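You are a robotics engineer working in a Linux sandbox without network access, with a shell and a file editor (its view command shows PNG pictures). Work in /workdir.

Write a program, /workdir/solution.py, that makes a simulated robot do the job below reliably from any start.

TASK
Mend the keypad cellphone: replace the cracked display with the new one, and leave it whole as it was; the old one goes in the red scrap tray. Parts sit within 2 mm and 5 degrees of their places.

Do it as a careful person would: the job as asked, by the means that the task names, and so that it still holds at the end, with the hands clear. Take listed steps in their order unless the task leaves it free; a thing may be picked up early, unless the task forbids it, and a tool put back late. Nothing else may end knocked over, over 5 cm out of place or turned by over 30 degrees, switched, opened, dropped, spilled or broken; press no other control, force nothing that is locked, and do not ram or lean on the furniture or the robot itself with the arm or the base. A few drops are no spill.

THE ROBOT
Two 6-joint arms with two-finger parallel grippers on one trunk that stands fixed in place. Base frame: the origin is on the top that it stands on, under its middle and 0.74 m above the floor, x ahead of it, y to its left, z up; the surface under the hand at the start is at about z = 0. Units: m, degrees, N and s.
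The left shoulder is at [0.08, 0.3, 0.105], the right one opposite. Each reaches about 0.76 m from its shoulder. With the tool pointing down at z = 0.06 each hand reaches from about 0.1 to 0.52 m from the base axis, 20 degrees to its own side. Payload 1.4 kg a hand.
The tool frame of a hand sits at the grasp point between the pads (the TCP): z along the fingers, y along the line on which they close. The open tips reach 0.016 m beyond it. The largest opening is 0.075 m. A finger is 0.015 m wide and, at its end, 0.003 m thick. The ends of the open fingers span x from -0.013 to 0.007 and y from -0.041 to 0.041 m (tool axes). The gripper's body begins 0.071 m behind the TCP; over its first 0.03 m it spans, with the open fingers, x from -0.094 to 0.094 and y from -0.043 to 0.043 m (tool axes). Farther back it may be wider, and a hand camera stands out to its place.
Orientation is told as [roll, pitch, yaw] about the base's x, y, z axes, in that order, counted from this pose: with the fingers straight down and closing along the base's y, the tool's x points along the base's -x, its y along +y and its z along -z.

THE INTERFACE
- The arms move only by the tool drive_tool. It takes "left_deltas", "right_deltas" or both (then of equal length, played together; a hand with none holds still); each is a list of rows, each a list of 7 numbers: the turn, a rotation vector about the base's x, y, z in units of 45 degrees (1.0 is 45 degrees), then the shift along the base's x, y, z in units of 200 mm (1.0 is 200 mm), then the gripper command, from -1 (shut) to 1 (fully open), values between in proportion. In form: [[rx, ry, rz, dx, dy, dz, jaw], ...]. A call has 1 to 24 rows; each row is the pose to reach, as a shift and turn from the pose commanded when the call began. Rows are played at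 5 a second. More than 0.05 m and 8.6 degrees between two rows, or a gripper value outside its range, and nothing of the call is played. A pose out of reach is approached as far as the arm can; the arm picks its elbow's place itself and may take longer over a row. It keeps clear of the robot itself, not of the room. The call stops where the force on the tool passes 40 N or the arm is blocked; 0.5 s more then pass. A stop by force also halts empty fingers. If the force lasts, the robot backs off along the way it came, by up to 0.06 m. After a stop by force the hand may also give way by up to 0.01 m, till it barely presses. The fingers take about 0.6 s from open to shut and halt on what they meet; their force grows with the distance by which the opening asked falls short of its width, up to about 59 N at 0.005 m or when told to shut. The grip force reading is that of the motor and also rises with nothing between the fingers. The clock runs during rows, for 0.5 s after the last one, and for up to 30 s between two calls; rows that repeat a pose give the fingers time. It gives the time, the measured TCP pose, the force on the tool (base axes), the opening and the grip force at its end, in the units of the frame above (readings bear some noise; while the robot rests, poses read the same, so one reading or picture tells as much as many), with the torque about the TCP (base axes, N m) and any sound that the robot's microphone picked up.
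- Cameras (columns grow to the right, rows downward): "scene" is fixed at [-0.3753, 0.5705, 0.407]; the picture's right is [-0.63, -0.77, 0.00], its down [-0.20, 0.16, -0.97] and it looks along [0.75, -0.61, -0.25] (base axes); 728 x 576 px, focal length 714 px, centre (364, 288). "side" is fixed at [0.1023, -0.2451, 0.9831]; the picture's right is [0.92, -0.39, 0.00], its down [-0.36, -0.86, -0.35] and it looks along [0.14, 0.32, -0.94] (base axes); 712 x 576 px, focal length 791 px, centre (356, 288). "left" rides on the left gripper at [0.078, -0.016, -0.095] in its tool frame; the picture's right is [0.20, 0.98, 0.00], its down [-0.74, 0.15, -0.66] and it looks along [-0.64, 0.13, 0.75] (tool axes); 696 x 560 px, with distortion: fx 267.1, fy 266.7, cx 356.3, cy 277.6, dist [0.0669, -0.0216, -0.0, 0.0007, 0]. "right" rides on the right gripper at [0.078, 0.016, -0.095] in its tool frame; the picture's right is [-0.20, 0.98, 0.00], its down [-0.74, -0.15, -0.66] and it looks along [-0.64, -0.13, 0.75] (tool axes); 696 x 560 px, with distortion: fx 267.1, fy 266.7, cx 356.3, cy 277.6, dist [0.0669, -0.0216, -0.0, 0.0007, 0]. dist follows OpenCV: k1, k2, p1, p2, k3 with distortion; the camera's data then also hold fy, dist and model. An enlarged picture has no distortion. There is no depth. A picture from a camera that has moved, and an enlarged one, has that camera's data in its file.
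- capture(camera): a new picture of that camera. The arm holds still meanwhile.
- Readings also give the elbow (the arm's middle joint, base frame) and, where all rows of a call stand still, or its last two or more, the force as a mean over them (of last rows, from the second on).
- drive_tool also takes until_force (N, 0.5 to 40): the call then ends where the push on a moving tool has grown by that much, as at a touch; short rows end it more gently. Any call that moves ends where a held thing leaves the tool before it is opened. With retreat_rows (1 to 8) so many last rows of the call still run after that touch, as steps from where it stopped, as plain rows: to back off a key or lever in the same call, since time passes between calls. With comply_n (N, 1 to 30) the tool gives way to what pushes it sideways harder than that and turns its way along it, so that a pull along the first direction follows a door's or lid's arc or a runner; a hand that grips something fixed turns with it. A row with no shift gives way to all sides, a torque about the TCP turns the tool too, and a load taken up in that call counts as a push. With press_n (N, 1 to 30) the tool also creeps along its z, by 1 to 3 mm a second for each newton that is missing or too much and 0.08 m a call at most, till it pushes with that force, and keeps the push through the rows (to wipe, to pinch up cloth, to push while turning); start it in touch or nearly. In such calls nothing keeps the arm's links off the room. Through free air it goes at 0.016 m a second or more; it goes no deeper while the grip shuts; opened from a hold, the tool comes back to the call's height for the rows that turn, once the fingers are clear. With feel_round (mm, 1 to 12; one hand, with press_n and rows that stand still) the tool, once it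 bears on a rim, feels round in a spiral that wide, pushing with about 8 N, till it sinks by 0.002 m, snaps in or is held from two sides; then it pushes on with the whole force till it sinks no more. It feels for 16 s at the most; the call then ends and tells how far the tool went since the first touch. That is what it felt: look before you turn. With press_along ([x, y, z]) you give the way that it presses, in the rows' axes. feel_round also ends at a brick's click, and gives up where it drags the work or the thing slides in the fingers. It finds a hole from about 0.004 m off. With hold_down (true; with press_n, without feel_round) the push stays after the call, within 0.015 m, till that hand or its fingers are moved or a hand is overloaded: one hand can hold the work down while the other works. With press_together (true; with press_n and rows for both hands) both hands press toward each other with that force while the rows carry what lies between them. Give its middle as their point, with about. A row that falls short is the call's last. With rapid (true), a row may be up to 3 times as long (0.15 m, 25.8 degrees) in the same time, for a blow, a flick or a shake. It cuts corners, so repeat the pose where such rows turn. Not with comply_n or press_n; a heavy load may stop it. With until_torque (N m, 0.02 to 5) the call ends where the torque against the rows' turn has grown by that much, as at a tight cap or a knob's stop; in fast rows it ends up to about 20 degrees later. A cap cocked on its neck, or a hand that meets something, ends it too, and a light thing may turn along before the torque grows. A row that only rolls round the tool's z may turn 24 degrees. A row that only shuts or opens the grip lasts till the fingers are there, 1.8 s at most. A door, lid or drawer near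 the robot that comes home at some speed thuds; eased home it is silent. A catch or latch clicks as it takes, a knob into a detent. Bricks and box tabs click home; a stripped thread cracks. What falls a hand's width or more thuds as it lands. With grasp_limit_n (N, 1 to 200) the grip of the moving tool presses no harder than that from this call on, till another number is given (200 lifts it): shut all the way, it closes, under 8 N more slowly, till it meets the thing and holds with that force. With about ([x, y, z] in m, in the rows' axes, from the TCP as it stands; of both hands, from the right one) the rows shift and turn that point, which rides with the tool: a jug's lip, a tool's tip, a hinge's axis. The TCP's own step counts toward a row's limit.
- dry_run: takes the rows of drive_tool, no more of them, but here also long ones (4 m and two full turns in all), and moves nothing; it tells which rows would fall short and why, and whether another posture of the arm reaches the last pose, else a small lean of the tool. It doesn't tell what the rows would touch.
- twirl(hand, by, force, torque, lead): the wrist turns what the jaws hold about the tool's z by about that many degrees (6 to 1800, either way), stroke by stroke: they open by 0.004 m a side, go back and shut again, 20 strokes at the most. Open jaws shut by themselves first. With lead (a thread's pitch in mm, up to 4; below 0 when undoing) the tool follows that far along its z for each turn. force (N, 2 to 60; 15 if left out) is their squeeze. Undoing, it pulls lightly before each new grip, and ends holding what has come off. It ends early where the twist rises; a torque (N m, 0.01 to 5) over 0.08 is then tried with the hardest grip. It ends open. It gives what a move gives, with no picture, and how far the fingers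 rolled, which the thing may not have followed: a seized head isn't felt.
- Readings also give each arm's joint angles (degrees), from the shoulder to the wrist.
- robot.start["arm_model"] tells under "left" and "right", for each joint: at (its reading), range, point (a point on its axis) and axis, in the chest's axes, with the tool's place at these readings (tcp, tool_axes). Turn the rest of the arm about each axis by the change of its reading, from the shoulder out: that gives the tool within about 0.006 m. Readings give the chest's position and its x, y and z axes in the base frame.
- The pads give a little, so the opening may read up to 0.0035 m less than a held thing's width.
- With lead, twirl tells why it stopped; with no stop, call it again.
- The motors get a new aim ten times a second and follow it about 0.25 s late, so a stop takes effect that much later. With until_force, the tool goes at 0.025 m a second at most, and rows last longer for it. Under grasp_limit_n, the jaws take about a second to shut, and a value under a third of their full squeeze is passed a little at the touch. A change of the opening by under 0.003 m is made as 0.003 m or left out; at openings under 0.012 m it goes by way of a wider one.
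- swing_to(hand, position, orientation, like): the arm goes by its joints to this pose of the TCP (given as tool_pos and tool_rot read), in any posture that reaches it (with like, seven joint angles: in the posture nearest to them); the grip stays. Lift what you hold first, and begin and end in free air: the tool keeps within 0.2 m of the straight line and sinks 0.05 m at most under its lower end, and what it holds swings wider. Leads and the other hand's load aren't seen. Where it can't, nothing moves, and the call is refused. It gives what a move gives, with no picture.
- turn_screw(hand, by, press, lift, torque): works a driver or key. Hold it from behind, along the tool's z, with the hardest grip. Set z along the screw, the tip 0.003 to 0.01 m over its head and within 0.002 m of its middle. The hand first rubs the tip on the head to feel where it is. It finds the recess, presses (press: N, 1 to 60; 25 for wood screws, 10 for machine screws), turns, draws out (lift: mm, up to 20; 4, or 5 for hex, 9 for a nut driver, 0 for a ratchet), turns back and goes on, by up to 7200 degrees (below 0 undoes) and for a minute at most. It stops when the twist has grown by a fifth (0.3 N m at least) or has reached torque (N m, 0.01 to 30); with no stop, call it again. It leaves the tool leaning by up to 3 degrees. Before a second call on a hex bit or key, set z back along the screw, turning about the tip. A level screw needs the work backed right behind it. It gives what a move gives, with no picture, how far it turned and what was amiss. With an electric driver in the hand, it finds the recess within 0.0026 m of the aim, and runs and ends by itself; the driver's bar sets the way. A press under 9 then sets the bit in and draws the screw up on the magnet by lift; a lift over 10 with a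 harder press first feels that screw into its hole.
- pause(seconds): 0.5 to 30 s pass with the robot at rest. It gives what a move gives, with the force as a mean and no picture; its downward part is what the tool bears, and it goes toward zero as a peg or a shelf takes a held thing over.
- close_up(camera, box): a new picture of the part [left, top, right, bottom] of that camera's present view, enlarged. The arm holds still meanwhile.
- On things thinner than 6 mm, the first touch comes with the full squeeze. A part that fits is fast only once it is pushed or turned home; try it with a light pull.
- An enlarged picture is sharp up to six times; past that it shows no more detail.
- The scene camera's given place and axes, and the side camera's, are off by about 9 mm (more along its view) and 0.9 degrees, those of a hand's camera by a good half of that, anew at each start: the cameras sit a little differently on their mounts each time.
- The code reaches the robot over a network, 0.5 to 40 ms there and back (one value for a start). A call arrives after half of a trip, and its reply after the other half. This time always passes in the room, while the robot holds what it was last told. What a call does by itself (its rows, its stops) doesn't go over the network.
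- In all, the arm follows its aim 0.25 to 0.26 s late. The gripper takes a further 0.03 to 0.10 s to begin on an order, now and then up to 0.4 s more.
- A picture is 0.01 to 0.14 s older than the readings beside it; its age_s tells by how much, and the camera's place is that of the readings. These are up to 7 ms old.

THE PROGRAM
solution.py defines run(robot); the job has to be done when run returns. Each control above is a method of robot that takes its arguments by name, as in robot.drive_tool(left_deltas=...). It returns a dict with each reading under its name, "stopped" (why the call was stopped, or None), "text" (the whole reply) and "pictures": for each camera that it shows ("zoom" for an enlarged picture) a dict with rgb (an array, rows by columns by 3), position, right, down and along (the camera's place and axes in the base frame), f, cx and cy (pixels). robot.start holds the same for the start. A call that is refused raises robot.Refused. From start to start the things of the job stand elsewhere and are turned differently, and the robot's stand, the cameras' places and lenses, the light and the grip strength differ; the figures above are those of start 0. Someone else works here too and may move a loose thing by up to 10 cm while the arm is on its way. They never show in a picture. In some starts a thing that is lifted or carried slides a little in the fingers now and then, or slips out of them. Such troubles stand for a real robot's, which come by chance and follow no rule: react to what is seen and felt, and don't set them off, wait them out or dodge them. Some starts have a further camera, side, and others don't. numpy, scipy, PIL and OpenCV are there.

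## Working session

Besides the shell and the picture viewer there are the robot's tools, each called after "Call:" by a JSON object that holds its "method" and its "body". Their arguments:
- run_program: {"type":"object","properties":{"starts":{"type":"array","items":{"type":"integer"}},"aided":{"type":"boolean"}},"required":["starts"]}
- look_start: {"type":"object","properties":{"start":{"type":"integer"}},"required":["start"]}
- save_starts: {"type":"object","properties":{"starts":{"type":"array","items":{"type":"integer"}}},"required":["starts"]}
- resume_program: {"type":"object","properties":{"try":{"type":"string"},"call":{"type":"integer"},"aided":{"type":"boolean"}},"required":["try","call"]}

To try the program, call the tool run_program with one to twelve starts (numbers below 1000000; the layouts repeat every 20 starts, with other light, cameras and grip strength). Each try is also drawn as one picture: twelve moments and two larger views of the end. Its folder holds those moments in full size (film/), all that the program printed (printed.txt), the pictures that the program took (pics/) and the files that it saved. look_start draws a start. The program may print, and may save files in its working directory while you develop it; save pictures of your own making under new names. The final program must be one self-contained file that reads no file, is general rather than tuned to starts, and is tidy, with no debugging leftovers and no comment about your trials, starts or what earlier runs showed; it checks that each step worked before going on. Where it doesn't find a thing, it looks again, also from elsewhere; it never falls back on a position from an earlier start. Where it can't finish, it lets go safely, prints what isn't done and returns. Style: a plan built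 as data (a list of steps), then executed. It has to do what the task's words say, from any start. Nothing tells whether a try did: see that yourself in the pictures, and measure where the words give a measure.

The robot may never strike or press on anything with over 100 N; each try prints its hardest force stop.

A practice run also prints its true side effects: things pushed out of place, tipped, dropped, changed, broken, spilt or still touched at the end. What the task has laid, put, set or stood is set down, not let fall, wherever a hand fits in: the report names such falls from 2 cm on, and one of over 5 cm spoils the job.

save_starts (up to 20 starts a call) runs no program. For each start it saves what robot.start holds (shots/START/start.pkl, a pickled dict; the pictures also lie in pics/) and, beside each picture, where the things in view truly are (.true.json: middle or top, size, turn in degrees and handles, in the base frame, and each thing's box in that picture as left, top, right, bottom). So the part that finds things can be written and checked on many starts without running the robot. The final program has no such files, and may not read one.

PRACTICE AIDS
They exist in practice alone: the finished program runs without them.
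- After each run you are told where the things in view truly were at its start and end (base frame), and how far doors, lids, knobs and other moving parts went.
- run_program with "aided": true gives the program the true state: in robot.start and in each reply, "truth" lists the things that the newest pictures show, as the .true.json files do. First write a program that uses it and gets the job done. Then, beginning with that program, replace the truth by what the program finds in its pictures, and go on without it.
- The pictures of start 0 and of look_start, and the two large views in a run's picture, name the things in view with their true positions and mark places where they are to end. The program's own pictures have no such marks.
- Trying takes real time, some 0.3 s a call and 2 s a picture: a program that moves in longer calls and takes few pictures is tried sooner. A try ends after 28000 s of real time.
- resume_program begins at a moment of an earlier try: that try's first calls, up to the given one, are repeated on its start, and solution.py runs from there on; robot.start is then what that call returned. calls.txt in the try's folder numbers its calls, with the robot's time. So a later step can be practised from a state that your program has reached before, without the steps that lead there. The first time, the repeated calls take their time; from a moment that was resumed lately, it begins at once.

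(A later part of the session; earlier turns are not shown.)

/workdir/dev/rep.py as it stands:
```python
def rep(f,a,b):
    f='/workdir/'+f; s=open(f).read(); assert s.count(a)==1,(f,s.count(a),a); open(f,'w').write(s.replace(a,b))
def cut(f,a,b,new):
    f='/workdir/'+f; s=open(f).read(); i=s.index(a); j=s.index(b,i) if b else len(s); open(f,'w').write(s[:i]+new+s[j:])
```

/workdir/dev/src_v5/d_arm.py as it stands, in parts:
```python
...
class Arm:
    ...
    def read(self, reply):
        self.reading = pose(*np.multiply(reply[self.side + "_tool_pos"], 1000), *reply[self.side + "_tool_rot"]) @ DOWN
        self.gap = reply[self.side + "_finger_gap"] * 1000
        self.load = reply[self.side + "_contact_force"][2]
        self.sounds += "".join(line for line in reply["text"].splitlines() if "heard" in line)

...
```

View /workdir/runs/030_start97/film.png

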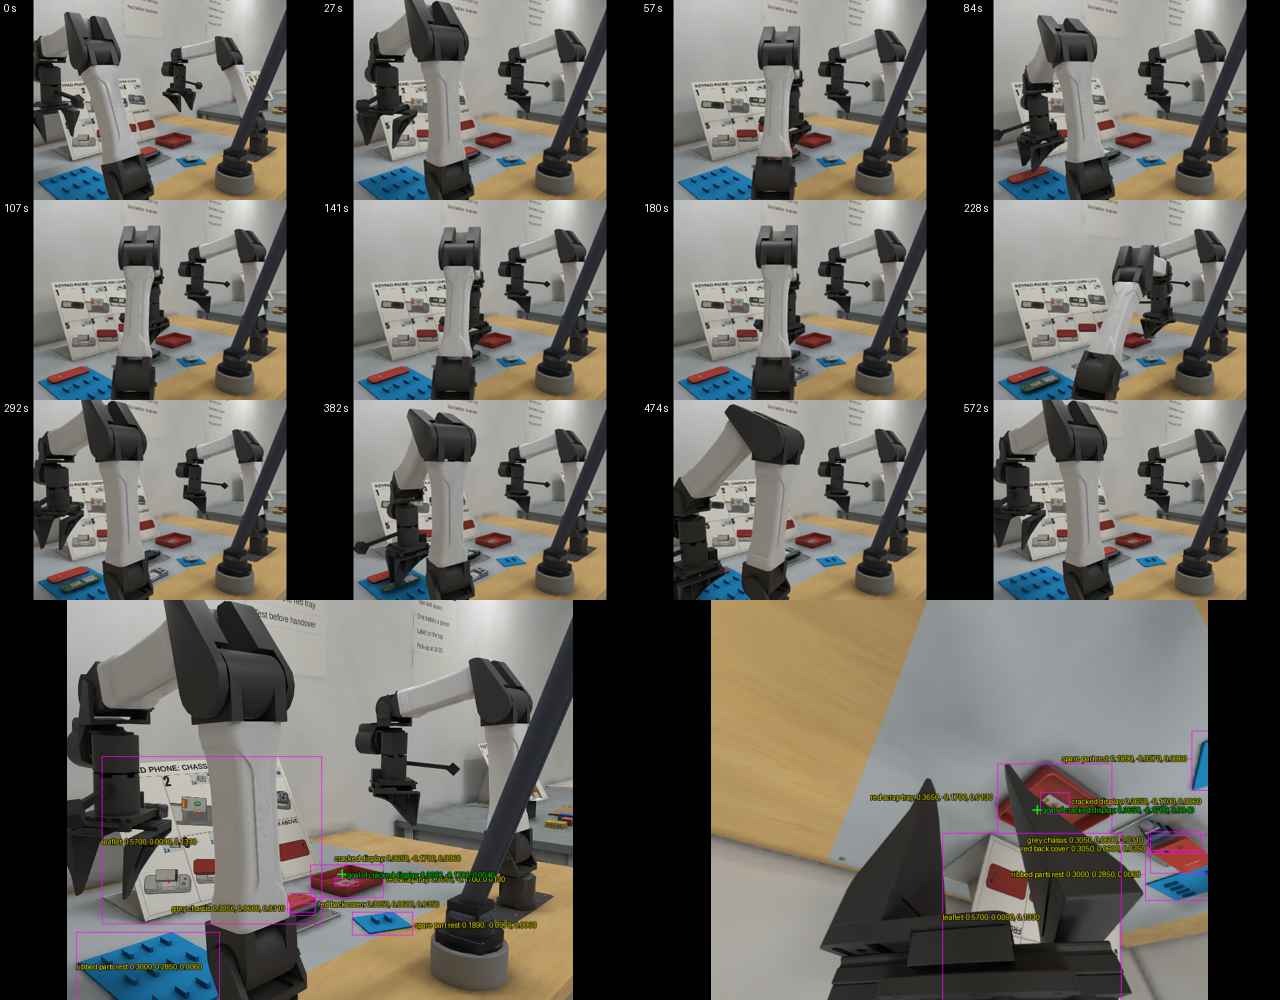

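```bash
cd /workdir && awk '/== put_in new display/,/== put_in board/' runs/030_start91/log.txt | awk '/guide_in/,0' | grep -v 'search q' | cut -c1-230
```

```text
 218 -- guide_in new display t=338.4
 219    l 5x[-0.00 0.00 16.53 -0.00 0.00 -0.00]  T [286.10 -144.70 67.37 0.19 -13.56 -76.66] F [-2.3, 7.5, -1.8] gap 34.0  
 220    l 10x[70.05 144.04 -1.37 0.31 0.91 -13.49]  SEAT [-2.79 -0.64 22.99 -0.32 1.17 0.37] F [0.7, -1.3, -0.3] gap 34.0  
 222    l 5x[0.00 0.00 4.52 -0.00 0.00 -0.00]  SEAT [-1.48 0.94 26.01 -0.35 1.27 0.59] F [-1.0, 1.0, -1.8] gap 34.0  
 223    l 5x[-0.99 -1.27 0.42 -1.18 -0.16 -0.64]  SEAT [-2.02 -1.95 27.56 -0.53 0.48 0.12] F [4.2, -4.3, 0.6] gap 34.0  
 224    l 5x[1.81 -2.07 -15.36 -0.37 -0.34 -0.19]  SEAT [0.29 1.12 15.99 -0.04 -0.01 0.11] F [-0.5, 0.4, 1.1] gap 34.0  
 226    l 10x[-0.72 0.54 -13.53 0.09 0.01 -0.06]  SEAT [0.84 -0.64 2.13 0.11 -0.24 -0.29] F [2.0, -1.8, 0.9] gap 34.0  
 227   track q227 phone 0.88/516 moved [0.48 -0.12 0.91 0.16 0.01 -0.05] at [356.16 13.10 0.91 0.16 0.01 -90.69] 0.1s
 227 MISS new display [-0.13 -0.44 1.69 0.14 -0.33 -0.16] hold [-3.18 0.21 -1.32 -0.93 -11.94 0.35]
 228    l 20x[0.00 0.00 -7.69 0.00 0.00 0.00] {'until_force': 5} SEAT [0.92 0.05 1.10 0.44 -0.53 -0.20] F [-3.9, 3.6, -0.7] gap 34.0 stopped in row 9 (left hand): the force on the tool changed by as much as was asked; the commande
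 229   track q229 phone 0.87/529 moved [0.19 -0.31 -0.73 -0.01 0.17 -0.06] at [355.72 12.91 -0.73 -0.01 0.17 -90.74] 0.1s
 229 MISS new display [0.70 0.42 1.84 0.50 -0.67 0.06] hold [-3.23 0.19 -1.28 -1.00 -11.96 0.16]
 230    l 10x[-0.15 0.32 1.63 0.61 0.42 -0.05]  SEAT [-0.54 -0.29 5.10 -0.19 0.23 0.04] F [-1.1, 0.6, 1.6] gap 34.0  
 231   track q231 phone 0.86/536 moved [-0.14 -0.03 -0.09 -0.19 -0.12 0.05] at [355.70 12.92 -0.09 -0.19 -0.12 -90.70] 0.1s
 231 MISS new display [-0.59 -0.49 5.38 -0.19 0.34 -0.38] hold [-2.99 0.24 -1.51 -0.78 -11.96 0.50]
 232    l 10x[0.24 -0.31 -1.22 -0.26 -0.11 0.32]  SEAT [-1.10 -0.69 1.90 -0.18 0.04 -0.29] F [3.4, -4.2, 5.4] gap 34.0  
 233   track q233 phone 0.88/517 moved [-0.40 0.12 0.65 0.12 -0.02 0.06] at [355.97 13.41 0.65 0.12 -0.02 -90.64] 0.1s
 233 MISS new display [-0.44 -0.62 0.98 -0.02 0.06 0.07] hold [-3.24 0.19 -1.26 -1.10 -11.95 0.12]
 234    l 10x[0.40 -0.26 2.50 -0.03 -0.01 -0.03]  SEAT [0.51 0.59 4.48 0.36 0.17 -0.05] F [-2.9, 1.8, -0.4] gap 34.0  
 235   track q235 phone 0.87/541 moved [0.16 0.26 -0.63 -0.05 -0.01 -0.06] at [356.15 13.27 -0.63 -0.05 -0.01 -90.69] 0.1s
 235 MISS new display [0.19 0.24 5.28 0.32 0.22 -0.11] hold [-3.08 0.24 -1.44 -1.00 -11.99 0.23]
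 236    l 20x[0.00 0.00 -11.28 0.00 0.00 0.00] {'until_force': 5} SEAT [0.32 0.16 1.48 0.42 0.12 -0.09] F [-0.3, 0.0, 1.5] gap 34.0 stopped in row 12 (left hand): the force on the tool changed by as much as was asked; the commande
 237    l 20x[0.00 0.00 -11.28 0.00 0.00 0.00] {'until_force': 5} SEAT [0.48 1.65 2.60 0.32 -0.19 0.08] F [-3.7, 2.7, -1.4] gap 34.0 stopped in row 2 (left hand): the force on the tool changed by as much as was asked; the commande
 238   track q238 phone 0.88/530 moved [-0.13 -0.08 0.31 -0.02 0.04 -0.00] at [356.11 13.40 0.31 -0.02 0.04 -90.70] 0.1s
 238 MISS new display [0.67 1.73 2.23 0.33 -0.17 0.04] hold [-3.17 0.23 -1.36 -0.98 -12.05 0.27]
 239    l 10x[-1.43 0.43 1.21 0.11 0.25 -0.03]  SEAT [0.14 -1.27 4.00 0.03 0.43 -0.20] F [1.5, -0.6, 1.0] gap 34.0  
 240   track q240 phone 0.87/520 moved [0.38 -0.36 -0.12 0.03 0.03 0.03] at [355.76 13.00 -0.12 0.03 0.03 -90.67] 0.1s
 240 MISS new display [-0.31 -0.85 4.17 0.17 0.39 -0.06] hold [-3.11 0.23 -1.41 -1.17 -12.04 0.12]
 241    l 10x[0.67 -0.11 -0.21 -0.32 0.11 0.04]  SEAT [-0.35 0.08 3.71 -0.11 -0.22 0.16] F [1.7, -1.8, 1.8] gap 34.0  
 242   track q242 phone 0.86/542 moved [-0.36 0.41 0.14 0.02 -0.07 -0.02] at [356.16 13.33 0.14 0.02 -0.07 -90.69] 0.1s
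 242 MISS new display [0.13 -0.33 3.43 -0.14 -0.12 0.18] hold [-3.20 0.24 -1.29 -1.16 -12.06 0.11]
 243    l 20x[0.00 0.00 -9.43 0.00 0.00 0.00] {'until_force': 5} SEAT [1.46 -0.57 1.03 0.06 -0.22 0.12] F [-2.2, 2.3, 0.6] gap 34.0 stopped in row 10 (left hand): the force on the tool changed by as much as was asked; the commande
 244    l 20x[0.00 0.00 -9.43 0.00 0.00 0.00] {'until_force': 5} SEAT [1.86 -0.87 1.03 0.06 -0.22 0.02] F [-3.0, 3.0, -0.9] gap 34.0 stopped in row 5 (left hand): the force on the tool changed by as much as was asked; the commande
 245   track q245 phone 0.89/524 moved [1.29 -1.06 -0.06 0.04 0.07 -0.20] at [355.07 12.11 -0.06 0.04 0.07 -90.89] 0.1s
 245 MISS new display [0.55 0.28 1.17 -0.08 -0.35 0.23] hold [-3.19 0.21 -1.34 -1.06 -12.01 0.09]
 246    l 3x[0.00 0.00 0.00 0.00 0.00 0.00]  T [355.40 -3.40 41.00 -1.57 -12.56 -90.24] F [-2.7, 2.1, -0.3] gap 38.2  
 247    l 7x[-1.05 1.08 18.00 0.00 0.00 0.00]  T [355.50 -2.20 55.40 -1.57 -12.46 -90.14] F [0.8, -1.3, -1.8] gap 38.2  
 247 -- seated new display t=379.0
 248   track q248 new display 1.00/167 moved [-1.32 1.22 1.18 -0.05 0.32 0.16] at [356.00 -4.63 24.18 -0.05 0.32 -90.73] 0.0s
 248   track q248 phone 0.85/552 moved [-1.22 1.21 0.96 0.04 -0.03 0.18] at [356.27 13.27 0.96 0.04 -0.03 -90.71] 0.1s
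 248 SEATED new display True [-1.32 1.22 1.18 -0.05 0.32 0.16]
 248 truth new display [355.0, -8.0, 25.0] -90.0 0; grey chassis [257.0, 391.0, 6.0] -90.0 0; red back cover [426.0, 236.0, 10.0] -90.0 0; cracked display [418.0, -220.0, 6.0] 90.0 0; spare part rest [285.0, -150.0, 6.0] -76.0 0; 
 248 == put_in board t=379.0
```

```bash
cd /workdir && python3 - <<'E'
exec(open('dev/rep.py').read())
E
rm -rf runs/00[0-9]_* runs/01[0-9]_*/pics 2>/dev/null; du -sh runs
```

```text
8.2G	runs
```

Call:
{"method": "run_program", "body": {"starts": [98,99,100,101,102,103,104,105,106,107,108,109], "aided": true}}

```text
start 98: the program ran to its end; ended at 683 s after 443 calls; force stops 0; side effects: none; picture: runs/031_start98/film.png
truly, at the start (base frame, m): new display middle [0.215, -0.077, 0.014], turned -62.0 degrees; grey chassis middle [0.355, 0.01, 0.031], turned -90.0 degrees; red back cover middle [0.355, 0.01, 0.035], turned -90.0 degrees; scrap top [0.415, -0.22, 0.004], turned -90.0 degrees; red scrap tray middle [0.415, -0.22, 0.013], turned -90.0 degrees; ribbed parts rest middle [0.35, 0.235, 0.006], turned -90.0 degrees; spare part rest middle [0.215, -0.077, 0.006], turned -62.0 degrees; leaflet middle [0.63, -0.063, 0.133], turned -81.0 degrees
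truly, at the end (base frame, m): new display middle [0.355, -0.008, 0.025], turned -90.0 degrees; white battery middle [0.355, 0.007, 0.034], turned -90.0 degrees; grey chassis middle [0.355, 0.01, 0.031], turned -90.0 degrees; red back cover middle [0.355, 0.01, 0.035], turned -90.0 degrees; cracked display middle [0.396, -0.252, 0.006], turned 58.0 degrees; scrap top [0.415, -0.22, 0.004], turned -90.0 degrees; ribbed parts rest middle [0.35, 0.235, 0.006], turned -90.0 degrees; red scrap tray middle [0.415, -0.22, 0.013], turned -90.0 degrees; spare part rest middle [0.215, -0.077, 0.006], turned -62.0 degrees; leaflet middle [0.63, -0.063, 0.133], turned -81.0 degrees
125 put_aside board  !! the board slipped from the fingers
198 discard cracked display !! the cracked display slipped from the fingers
246 discard cracked display !! the cracked display slipped from the fingers
371 put_in battery !! the battery slipped from the fingers
The new display is in, the phone is whole again, and the cracked display lies in the scrap tray.
calls 443 t 683.4 cpu 70

start 99: the program ran to its end; ended at 549 s after 362 calls; force stops 0; side effects: none; picture: runs/031_start99/film.png
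truly, at the start (base frame, m): new display middle [0.236, 0.005, 0.014], turned -111.0 degrees; grey chassis middle [0.355, 0.11, 0.031], turned -90.0 degrees; red back cover middle [0.355, 0.11, 0.035], turned -90.0 degrees; scrap top [0.415, -0.12, 0.004], turned -90.0 degrees; ribbed parts rest middle [0.35, 0.335, 0.006], turned -90.0 degrees; red scrap tray middle [0.415, -0.12, 0.013], turned -90.0 degrees; leaflet middle [0.627, 0.161, 0.133], turned -89.0 degrees; spare part rest middle [0.236, 0.005, 0.006], turned -111.0 degrees
truly, at the end (base frame, m): new display middle [0.355, 0.092, 0.025], turned -90.0 degrees; grey chassis middle [0.355, 0.11, 0.031], turned -90.0 degrees; red back cover middle [0.355, 0.11, 0.035], turned -90.0 degrees; cracked display middle [0.417, -0.119, 0.006], turned -90.0 degrees; scrap top [0.415, -0.12, 0.004], turned -90.0 degrees; ribbed parts rest middle [0.35, 0.335, 0.006], turned -90.0 degrees; red scrap tray middle [0.415, -0.12, 0.013], turned -90.0 degrees; leaflet middle [0.627, 0.161, 0.133], turned -89.0 degrees; spare part rest middle [0.236, 0.005, 0.006], turned -111.0 degrees
The new display is in, the phone is whole again, and the cracked display lies in the scrap tray.
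calls 362 t 549.4 cpu 64

start 100: the program ran to its end; ended at 598 s after 386 calls; force stops 0; side effects: none; picture: runs/031_start100/film.png
truly, at the start (base frame, m): new display middle [0.192, 0.005, 0.014], turned -107.0 degrees; grey chassis middle [0.305, 0.11, 0.031], turned -90.0 degrees; red back cover middle [0.305, 0.11, 0.035], turned -90.0 degrees; scrap top [0.365, -0.12, 0.004], turned -90.0 degrees; ribbed parts rest middle [0.3, 0.335, 0.006], turned -90.0 degrees; leaflet middle [0.567, 0.212, 0.133], turned -77.0 degrees; red scrap tray middle [0.365, -0.12, 0.013], turned -90.0 degrees; spare part rest middle [0.192, 0.005, 0.006], turned -107.0 degrees
truly, at the end (base frame, m): new display middle [0.305, 0.092, 0.025], turned -90.0 degrees; grey chassis middle [0.305, 0.11, 0.031], turned -90.0 degrees; red back cover middle [0.305, 0.11, 0.035], turned -90.0 degrees; cracked display middle [0.368, -0.119, 0.006], turned 90.0 degrees; scrap top [0.365, -0.12, 0.004], turned -90.0 degrees; ribbed parts rest middle [0.3, 0.335, 0.006], turned -90.0 degrees; red scrap tray middle [0.365, -0.12, 0.013], turned -90.0 degrees; leaflet middle [0.567, 0.212, 0.133], turned -77.0 degrees; spare part rest middle [0.192, 0.005, 0.006], turned -107.0 degrees
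The new display is in, the phone is whole again, and the cracked display lies in the scrap tray.
calls 386 t 597.5 cpu 60

start 101: the program ran to its end; ended at 525 s after 322 calls; force stops 0; side effects: none; picture: runs/031_start101/film.png
truly, at the start (base frame, m): new display middle [0.132, 0.017, 0.014], turned -120.0 degrees; grey chassis middle [0.255, 0.21, 0.031], turned -90.0 degrees; red back cover middle [0.255, 0.21, 0.035], turned -90.0 degrees; scrap top [0.315, -0.02, 0.004], turned -90.0 degrees; leaflet middle [0.528, 0.156, 0.133], turned -80.0 degrees; ribbed parts rest middle [0.25, 0.435, 0.006], turned -90.0 degrees; red scrap tray middle [0.315, -0.02, 0.013], turned -90.0 degrees; spare part rest middle [0.132, 0.017, 0.006], turned -120.0 degrees
truly, at the end (base frame, m): new display middle [0.255, 0.192, 0.025], turned -90.0 degrees; grey chassis middle [0.255, 0.21, 0.031], turned -90.0 degrees; red back cover middle [0.255, 0.21, 0.035], turned -90.0 degrees; cracked display middle [0.317, -0.025, 0.006], turned -90.0 degrees; scrap top [0.315, -0.02, 0.004], turned -90.0 degrees; ribbed parts rest middle [0.25, 0.435, 0.006], turned -90.0 degrees; leaflet middle [0.528, 0.156, 0.133], turned -80.0 degrees; red scrap tray middle [0.315, -0.02, 0.013], turned -90.0 degrees; spare part rest middle [0.132, 0.017, 0.006], turned -120.0 degrees
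The new display is in, the phone is whole again, and the cracked display lies in the scrap tray.
calls 322 t 525.1 cpu 54

start 102: the program ran to its end; ended at 657 s after 428 calls; force stops 0; side effects: none; picture: runs/031_start102/film.png
truly, at the start (base frame, m): new display middle [0.167, -0.149, 0.014], turned -127.0 degrees; grey chassis middle [0.355, 0.01, 0.031], turned -90.0 degrees; red back cover middle [0.355, 0.01, 0.035], turned -90.0 degrees; scrap top [0.415, -0.22, 0.004], turned -90.0 degrees; red scrap tray middle [0.415, -0.22, 0.013], turned -90.0 degrees; ribbed parts rest middle [0.35, 0.235, 0.006], turned -90.0 degrees; leaflet middle [0.579, 0.1, 0.133], turned -91.0 degrees; spare part rest middle [0.167, -0.149, 0.006], turned -127.0 degrees
truly, at the end (base frame, m): new display middle [0.355, -0.008, 0.025], turned -90.0 degrees; long green board middle [0.355, 0.01, 0.029], turned -90.0 degrees; grey chassis middle [0.355, 0.01, 0.031], turned -90.0 degrees; red back cover middle [0.355, 0.01, 0.035], turned -90.0 degrees; cracked display middle [0.418, -0.221, 0.006], turned 90.0 degrees; scrap top [0.417, -0.22, 0.004], turned -90.0 degrees; ribbed parts rest middle [0.35, 0.235, 0.006], turned -90.0 degrees; red scrap tray middle [0.417, -0.22, 0.013], turned -90.0 degrees; spare part rest middle [0.167, -0.149, 0.006], turned -127.0 degrees; leaflet middle [0.579, 0.1, 0.133], turned -91.0 degrees
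118 put_aside board  !! the board slipped from the fingers
The new display is in, the phone is whole again, and the cracked display lies in the scrap tray.
calls 428 t 657.1 cpu 72

start 103: the program ran to its end; ended at 548 s after 367 calls; force stops 0; side effects: none; picture: runs/031_start103/film.png
truly, at the start (base frame, m): new display middle [0.175, 0.039, 0.014], turned -109.0 degrees; grey chassis middle [0.355, 0.16, 0.031], turned -90.0 degrees; red back cover middle [0.355, 0.16, 0.035], turned -90.0 degrees; scrap top [0.415, -0.07, 0.004], turned -90.0 degrees; ribbed parts rest middle [0.35, 0.385, 0.006], turned -90.0 degrees; red scrap tray middle [0.415, -0.07, 0.013], turned -90.0 degrees; leaflet middle [0.627, 0.099, 0.133], turned -101.0 degrees; spare part rest middle [0.175, 0.039, 0.006], turned -109.0 degrees
truly, at the end (base frame, m): new display middle [0.355, 0.142, 0.025], turned -90.0 degrees; grey chassis middle [0.355, 0.16, 0.031], turned -90.0 degrees; red back cover middle [0.355, 0.16, 0.035], turned -90.0 degrees; cracked display middle [0.417, -0.067, 0.006], turned -89.0 degrees; scrap top [0.415, -0.07, 0.004], turned -90.0 degrees; ribbed parts rest middle [0.35, 0.385, 0.006], turned -90.0 degrees; red scrap tray middle [0.415, -0.07, 0.013], turned -90.0 degrees; spare part rest middle [0.176, 0.039, 0.006], turned -109.0 degrees; leaflet middle [0.627, 0.099, 0.133], turned -101.0 degrees
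The new display is in, the phone is whole again, and the cracked display lies in the scrap tray.
calls 367 t 547.8 cpu 59

start 104: the program ran to its end; ended at 550 s after 356 calls; force stops 0; side effects: none; picture: runs/031_start104/film.png
truly, at the start (base frame, m): new display middle [0.124, 0.001, 0.014], turned -91.0 degrees; grey chassis middle [0.255, 0.11, 0.031], turned -90.0 degrees; red back cover middle [0.255, 0.11, 0.035], turned -90.0 degrees; scrap top [0.315, -0.12, 0.004], turned -90.0 degrees; leaflet middle [0.543, 0.197, 0.133], turned -92.0 degrees; ribbed parts rest middle [0.25, 0.335, 0.006], turned -90.0 degrees; red scrap tray middle [0.315, -0.12, 0.013], turned -90.0 degrees; spare part rest middle [0.124, 0.001, 0.006], turned -91.0 degrees
truly, at the end (base frame, m): new display middle [0.255, 0.092, 0.025], turned -90.0 degrees; grey chassis middle [0.255, 0.11, 0.031], turned -90.0 degrees; red back cover middle [0.255, 0.11, 0.035], turned -90.0 degrees; cracked display middle [0.317, -0.119, 0.006], turned -90.0 degrees; scrap top [0.315, -0.12, 0.004], turned -90.0 degrees; ribbed parts rest middle [0.25, 0.335, 0.006], turned -90.0 degrees; leaflet middle [0.543, 0.197, 0.133], turned -92.0 degrees; red scrap tray middle [0.315, -0.12, 0.013], turned -90.0 degrees; spare part rest middle [0.124, 0.001, 0.006], turned -91.0 degrees
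The new display is in, the phone is whole again, and the cracked display lies in the scrap tray.
calls 356 t 549.9 cpu 56

start 105: the program ran to its end; ended at 596 s after 391 calls; force stops 0; side effects: none; picture: runs/031_start105/film.png
truly, at the start (base frame, m): new display middle [0.183, -0.111, 0.014], turned -90.0 degrees; grey chassis middle [0.355, 0.01, 0.031], turned -90.0 degrees; red back cover middle [0.355, 0.01, 0.035], turned -90.0 degrees; scrap top [0.415, -0.22, 0.004], turned -90.0 degrees; ribbed parts rest middle [0.35, 0.235, 0.006], turned -90.0 degrees; red scrap tray middle [0.415, -0.22, 0.013], turned -90.0 degrees; spare part rest middle [0.183, -0.111, 0.006], turned -90.0 degrees; leaflet middle [0.594, 0.021, 0.133], turned -95.0 degrees
truly, at the end (base frame, m): new display middle [0.355, -0.008, 0.025], turned -90.0 degrees; grey chassis middle [0.355, 0.01, 0.031], turned -90.0 degrees; red back cover middle [0.355, 0.01, 0.035], turned -90.0 degrees; cracked display middle [0.415, -0.222, 0.006], turned 90.0 degrees; scrap top [0.415, -0.22, 0.004], turned -90.0 degrees; ribbed parts rest middle [0.35, 0.235, 0.006], turned -90.0 degrees; red scrap tray middle [0.415, -0.22, 0.013], turned -90.0 degrees; spare part rest middle [0.183, -0.111, 0.006], turned -90.0 degrees; leaflet middle [0.594, 0.021, 0.133], turned -95.0 degrees
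The new display is in, the phone is whole again, and the cracked display lies in the scrap tray.
calls 391 t 595.5 cpu 60

start 106: the program ran to its end; ended at 546 s after 363 calls; force stops 0; side effects: none; picture: runs/031_start106/film.png
truly, at the start (base frame, m): new display middle [0.227, 0.094, 0.014], turned -116.0 degrees; grey chassis middle [0.355, 0.16, 0.031], turned -90.0 degrees; red back cover middle [0.355, 0.16, 0.035], turned -90.0 degrees; scrap top [0.415, -0.07, 0.004], turned -90.0 degrees; ribbed parts rest middle [0.35, 0.385, 0.006], turned -90.0 degrees; red scrap tray middle [0.415, -0.07, 0.013], turned -90.0 degrees; leaflet middle [0.625, 0.124, 0.133], turned -104.0 degrees; spare part rest middle [0.227, 0.094, 0.006], turned -116.0 degrees
truly, at the end (base frame, m): new display middle [0.355, 0.142, 0.025], turned -90.0 degrees; grey chassis middle [0.355, 0.16, 0.031], turned -90.0 degrees; red back cover middle [0.355, 0.16, 0.035], turned -90.0 degrees; scrap top [0.415, -0.07, 0.004], turned -90.0 degrees; ribbed parts rest middle [0.35, 0.385, 0.006], turned -90.0 degrees; spare part rest middle [0.227, 0.094, 0.006], turned -116.0 degrees; red scrap tray middle [0.415, -0.07, 0.013], turned -90.0 degrees; leaflet middle [0.625, 0.124, 0.133], turned -104.0 degrees
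The new display is in, the phone is whole again, and the cracked display lies in the scrap tray.
calls 363 t 546.4 cpu 58

start 107: the program ran to its end; ended at 588 s after 389 calls; force stops 0; side effects: none; picture: runs/031_start107/film.png
truly, at the start (base frame, m): new display middle [0.203, -0.103, 0.014], turned -60.0 degrees; grey chassis middle [0.355, 0.06, 0.031], turned -90.0 degrees; red back cover middle [0.355, 0.06, 0.035], turned -90.0 degrees; scrap top [0.415, -0.17, 0.004], turned -90.0 degrees; ribbed parts rest middle [0.35, 0.285, 0.006], turned -90.0 degrees; red scrap tray middle [0.415, -0.17, 0.013], turned -90.0 degrees; spare part rest middle [0.203, -0.103, 0.006], turned -60.0 degrees; leaflet middle [0.648, 0.113, 0.133], turned -92.0 degrees
truly, at the end (base frame, m): new display middle [0.355, 0.042, 0.025], turned -90.0 degrees; grey chassis middle [0.355, 0.06, 0.031], turned -90.0 degrees; red back cover middle [0.355, 0.06, 0.035], turned -90.0 degrees; cracked display middle [0.417, -0.169, 0.006], turned 90.0 degrees; scrap top [0.415, -0.17, 0.004], turned -90.0 degrees; ribbed parts rest middle [0.35, 0.285, 0.006], turned -90.0 degrees; red scrap tray middle [0.415, -0.17, 0.013], turned -90.0 degrees; spare part rest middle [0.203, -0.103, 0.006], turned -60.0 degrees; leaflet middle [0.648, 0.113, 0.133], turned -92.0 degrees
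The new display is in, the phone is whole again, and the cracked display lies in the scrap tray.
calls 389 t 587.8 cpu 63

start 108: the program ran to its end; ended at 583 s after 381 calls; force stops 0; side effects: none; picture: runs/031_start108/film.png
truly, at the start (base frame, m): new display middle [0.204, -0.001, 0.014], turned -81.0 degrees; grey chassis middle [0.305, 0.11, 0.031], turned -90.0 degrees; red back cover middle [0.305, 0.11, 0.035], turned -90.0 degrees; scrap top [0.365, -0.12, 0.004], turned -90.0 degrees; ribbed parts rest middle [0.3, 0.335, 0.006], turned -90.0 degrees; red scrap tray middle [0.365, -0.12, 0.013], turned -90.0 degrees; leaflet middle [0.584, 0.02, 0.133], turned -77.0 degrees; spare part rest middle [0.204, -0.001, 0.006], turned -81.0 degrees
truly, at the end (base frame, m): new display middle [0.305, 0.092, 0.025], turned -90.0 degrees; grey chassis middle [0.305, 0.11, 0.031], turned -90.0 degrees; red back cover middle [0.305, 0.11, 0.035], turned -90.0 degrees; cracked display middle [0.366, -0.12, 0.006], turned -90.0 degrees; scrap top [0.365, -0.12, 0.004], turned -90.0 degrees; ribbed parts rest middle [0.3, 0.335, 0.006], turned -90.0 degrees; red scrap tray middle [0.365, -0.12, 0.013], turned -90.0 degrees; spare part rest middle [0.204, 0.0, 0.006], turned -80.0 degrees; leaflet middle [0.584, 0.02, 0.133], turned -77.0 degrees
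The new display is in, the phone is whole again, and the cracked display lies in the scrap tray.
calls 381 t 583.3 cpu 58

start 109: the program ran to its end; ended at 587 s after 373 calls; force stops 0; side effects: none; picture: runs/031_start109/film.png
truly, at the start (base frame, m): new display middle [0.191, 0.083, 0.014], turned -65.0 degrees; grey chassis middle [0.355, 0.21, 0.031], turned -90.0 degrees; red back cover middle [0.355, 0.21, 0.035], turned -90.0 degrees; scrap top [0.415, -0.02, 0.004], turned -90.0 degrees; ribbed parts rest middle [0.35, 0.435, 0.006], turned -90.0 degrees; leaflet middle [0.641, 0.19, 0.133], turned -87.0 degrees; red scrap tray middle [0.415, -0.02, 0.013], turned -90.0 degrees; spare part rest middle [0.191, 0.083, 0.006], turned -65.0 degrees
truly, at the end (base frame, m): new display middle [0.355, 0.192, 0.025], turned -90.0 degrees; grey chassis middle [0.355, 0.21, 0.031], turned -90.0 degrees; red back cover middle [0.355, 0.21, 0.035], turned -90.0 degrees; cracked display middle [0.416, -0.018, 0.006], turned -90.0 degrees; scrap top [0.415, -0.02, 0.004], turned -90.0 degrees; ribbed parts rest middle [0.35, 0.435, 0.006], turned -90.0 degrees; spare part rest middle [0.191, 0.083, 0.006], turned -65.0 degrees; leaflet middle [0.641, 0.19, 0.133], turned -87.0 degrees; red scrap tray middle [0.415, -0.02, 0.013], turned -90.0 degrees
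The new display is in, the phone is whole again, and the cracked display lies in the scrap tray.
calls 373 t 587.2 cpu 56
```

```bash
cd /workdir && python3 dev/digest.py 031; grep -o "^ *[0-9]* truth\|cracked display \[[^;]*" runs/031_start106/log.txt | grep -A1 truth | tail -22 | tr '\n' ' '; echo; awk '/== discard/,/== put_in new/' runs/031_start102/log.txt | grep -v '^ *[0-9]*    [lr] 10x' | cut -c1-170 | tail -22
```

```text
98 tilt 2 grasp 5 3 2 2 2 2 4 4 3 4 1 3 3 5 3 | guide 4+0 3+1 3+1 0+0 2+1 2+1 | seat 1.1/1.3 0.9/1.7 0.5/1.0 0.6/1.7 0.6/0.6 | low | 125:board slipped from the fingers 198:cracked display slipped from the fingers 246:cracked display slipped from the fingers 371:battery slipped from the fingers
99 tilt 6 grasp 3 2 2 1 4 4 3 1 2 4 3 | guide 3+0 2+1 5+1 3+1 5+1 | seat 0.3/0.1 0.5/1.9 0.0/0.2 0.4/0.5 0.3/-0.0 | low phon67 ribb63 |
100 tilt 2 grasp 4 2 4 2 4 3 3 3 1 3 3 3 | guide 3+1 4+1 2+1 4+1 3+1 | seat 1.1/1.2 0.7/0.7 0.7/0.6 0.9/1.0 0.4/0.7 | low |
101 tilt 1 grasp 2 2 2 1 3 2 1 3 2 2 | guide 2+1 2+1 3+1 1+1 2+1 | seat 0.6/0.2 0.3/0.7 0.2/0.6 0.3/0.7 0.1/0.6 | low |
102 tilt 8 grasp 3 4 2 1 1 3 2 9 2 4 3 3 | guide 6+1 6+1 15+4 3+1 3+1 | seat 0.9/0.0 0.5/0.4 0.4/0.0 0.8/0.8 0.1/-0.0 | low phon67 | 118:board slipped from the fingers
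103 tilt 1 grasp 3 2 4 2 2 2 4 2 2 3 3 | guide 3+1 2+1 2+1 4+1 7+1 | seat 0.1/0.6 0.1/0.6 0.5/0.2 0.3/0.7 0.4/0.5 | low |
104 tilt 2 grasp 2 3 3 1 3 3 3 1 2 2 3 | guide 6+1 5+1 2+1 3+1 2+1 | seat 0.9/0.2 0.6/0.4 0.7/0.5 0.7/0.5 0.5/0.8 | low |
105 tilt 4 grasp 3 2 4 2 5 3 3 2 2 3 5 | guide 5+2 7+1 2+1 3+1 8+1 | seat 1.0/1.3 0.3/2.0 0.6/1.5 1.1/1.9 0.2/1.7 | low |
106 tilt 4 grasp 4 2 3 1 2 4 3 2 2 3 2 | guide 3+0 2+1 5+1 3+1 5+1 | seat 0.8/1.2 0.3/0.8 1.2/0.9 1.0/1.0 1.1/0.8 | low ribb65 |
107 tilt 2 grasp 4 6 6 1 3 4 2 1 2 4 4 | guide 3+1 6+1 5+1 5+1 5+1 | seat 0.9/0.9 1.4/1.0 0.3/1.0 0.7/1.3 0.2/1.4 | low |
108 tilt 4 grasp 7 3 5 2 2 3 2 2 4 4 3 | guide 2+1 7+1 3+1 5+1 6+1 | seat 0.8/0.4 1.6/0.9 0.7/1.0 0.4/0.8 0.5/1.4 | low |
109 tilt 1 grasp 2 2 2 1 2 3 3 2 3 3 3 | guide 2+1 4+1 6+1 3+1 5+1 | seat 0.7/0.8 1.0/0.9 0.6/0.7 1.3/1.0 0.8/0.9 | low |
   4 truth   35 truth   62 truth   88 truth  112 truth  138 truth cracked display [0.11 0.07 0.46 -0.33 -0.11 0.06] tilt [1.57 4.14 0.00] shift [0.00 0.00 -1.86] --  193 truth cracked display [416.0, -68.0, 6.0] 90.0 0  225 truth cracked display [416.0, -68.0, 6.0] 90.0 0  256 truth  292 truth  325 truth  361 truth  363 truth 
 184    r 7x[-0.83 -1.25 16.00 0.00 0.00 0.00]  T [274.85 -2.27 29.28 -0.04 0.06 89.80] F [0.2, 1.2, -1.5] gap 34.2  
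 185   search q185 cracked display 1.00/155 moved [-0.12 0.82 0.40 0.30 0.01 0.34] at [274.86 -2.22 13.01 0.24 0.03 -90.28] 0.1s
 185 HOLD cracked display [0.04 0.06 -1.13 0.14 -0.32 -179.92] tilt [0.63 -0.11 0.00] shift [30.75 24.03 0.18]
 185 -- lay_on right scrap tray t=287.8
 186    r 5x[0.00 0.00 36.72 0.00 0.00 -0.00]  T [275.25 -4.07 66.18 0.06 0.16 89.70] F [0.2, 0.8, -1.6] gap 34.2  
 187    r 24x[139.17 -122.57 -0.13 0.76 -1.22 -129.02]  T [412.75 -126.17 68.28 -0.72 0.21 -38.20] F [4.8, 2.0, 0.4] gap 34.2  
 188    r 15x[35.15 -69.99 -0.05 0.22 -0.47 -51.07]  T [448.25 -195.87 67.48 -0.53 -0.26 -90.00] F [2.1, 0.2, -1.4] gap 34.2  
 189   search q189 cracked display 0.95/155 moved [0.49 -0.14 0.78 0.00 -0.26 0.04] at [448.26 -195.50 51.98 0.73 0.09 89.96] 0.1s
 189   search q189 scrap tray 0.99/124 moved [-1.34 3.12 -0.86 1.13 -0.42 -0.65] at [446.50 -197.97 -0.86 1.13 -0.42 88.86] 0.2s
 190    r 5x[-0.48 -2.59 -2.34 0.78 0.38 -1.06]  T [447.75 -198.37 66.44 0.19 -0.29 -91.11] F [3.4, 0.5, -0.4] gap 34.2  
 191    r 5x[0.02 -0.09 -16.17 0.38 -0.02 0.04]  T [448.15 -199.37 53.04 0.69 0.31 -91.40] F [-0.8, 0.9, 1.0] gap 34.2  
 192   search q192 cracked display 1.00/155 moved [-0.20 0.07 -0.30 -0.01 0.21 -0.00] at [448.43 -199.06 37.25 -0.49 -0.28 88.56] 0.1s
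 192   search q192 scrap tray 0.97/120 moved [0.71 0.86 -0.44 0.06 0.19 0.16] at [446.99 -197.77 -0.44 0.06 0.19 89.03] 0.2s
 193    r 5x[-1.25 1.53 -25.68 -0.46 0.55 0.47]  T [447.55 -197.37 27.77 0.04 0.40 -91.10] F [-2.0, 0.3, 2.3] gap 34.2  
 194    r 20x[0.00 0.00 -25.00 0.00 0.00 0.00] {'until_force': 5} T [446.05 -196.97 20.27 -0.06 0.30 -91.00] F [-3.7, -1.1, -0.5] gap 34.2 stopped in row 9 (right hand): 
 195    r 20x[0.00 0.00 -25.00 0.00 0.00 0.00] {'until_force': 5} T [447.75 -197.17 20.57 0.04 0.40 -91.10] F [-2.5, -1.3, 1.8] gap 34.2 stopped in row 5 (right hand): th
 196    r 2x[0.00 0.00 2.00 0.00 0.00 0.00]  T [447.65 -196.67 20.97 0.04 0.40 -91.00] F [-2.1, 0.3, -0.6] gap 34.2  
 197    r 3x[0.00 0.00 0.00 0.00 0.00 0.00]  T [447.35 -197.37 21.17 0.04 0.40 -91.10] F [2.5, 0.3, 0.7] gap 47.1  
 198    r 7x[-1.46 -0.32 18.00 0.00 0.00 0.00]  T [446.55 -196.77 38.17 0.04 0.40 -91.00] F [0.0, -0.3, -2.9] gap 47.1  
 199   search q199 cracked display 1.00/191 moved [-0.43 -2.03 -0.65 -0.53 0.80 0.04] at [449.77 -196.79 4.52 -0.38 0.43 89.00] 0.4s
 199 truth new display [167.0, -149.0, 14.0] -127.0 0; long green board [352.0, 235.0, 13.0] -90.0 0; grey chassis [316.0, 402.0, 6.0] -90.0 0; red back cover [427.0, 235
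 199 == put_in new display t=311.7
```

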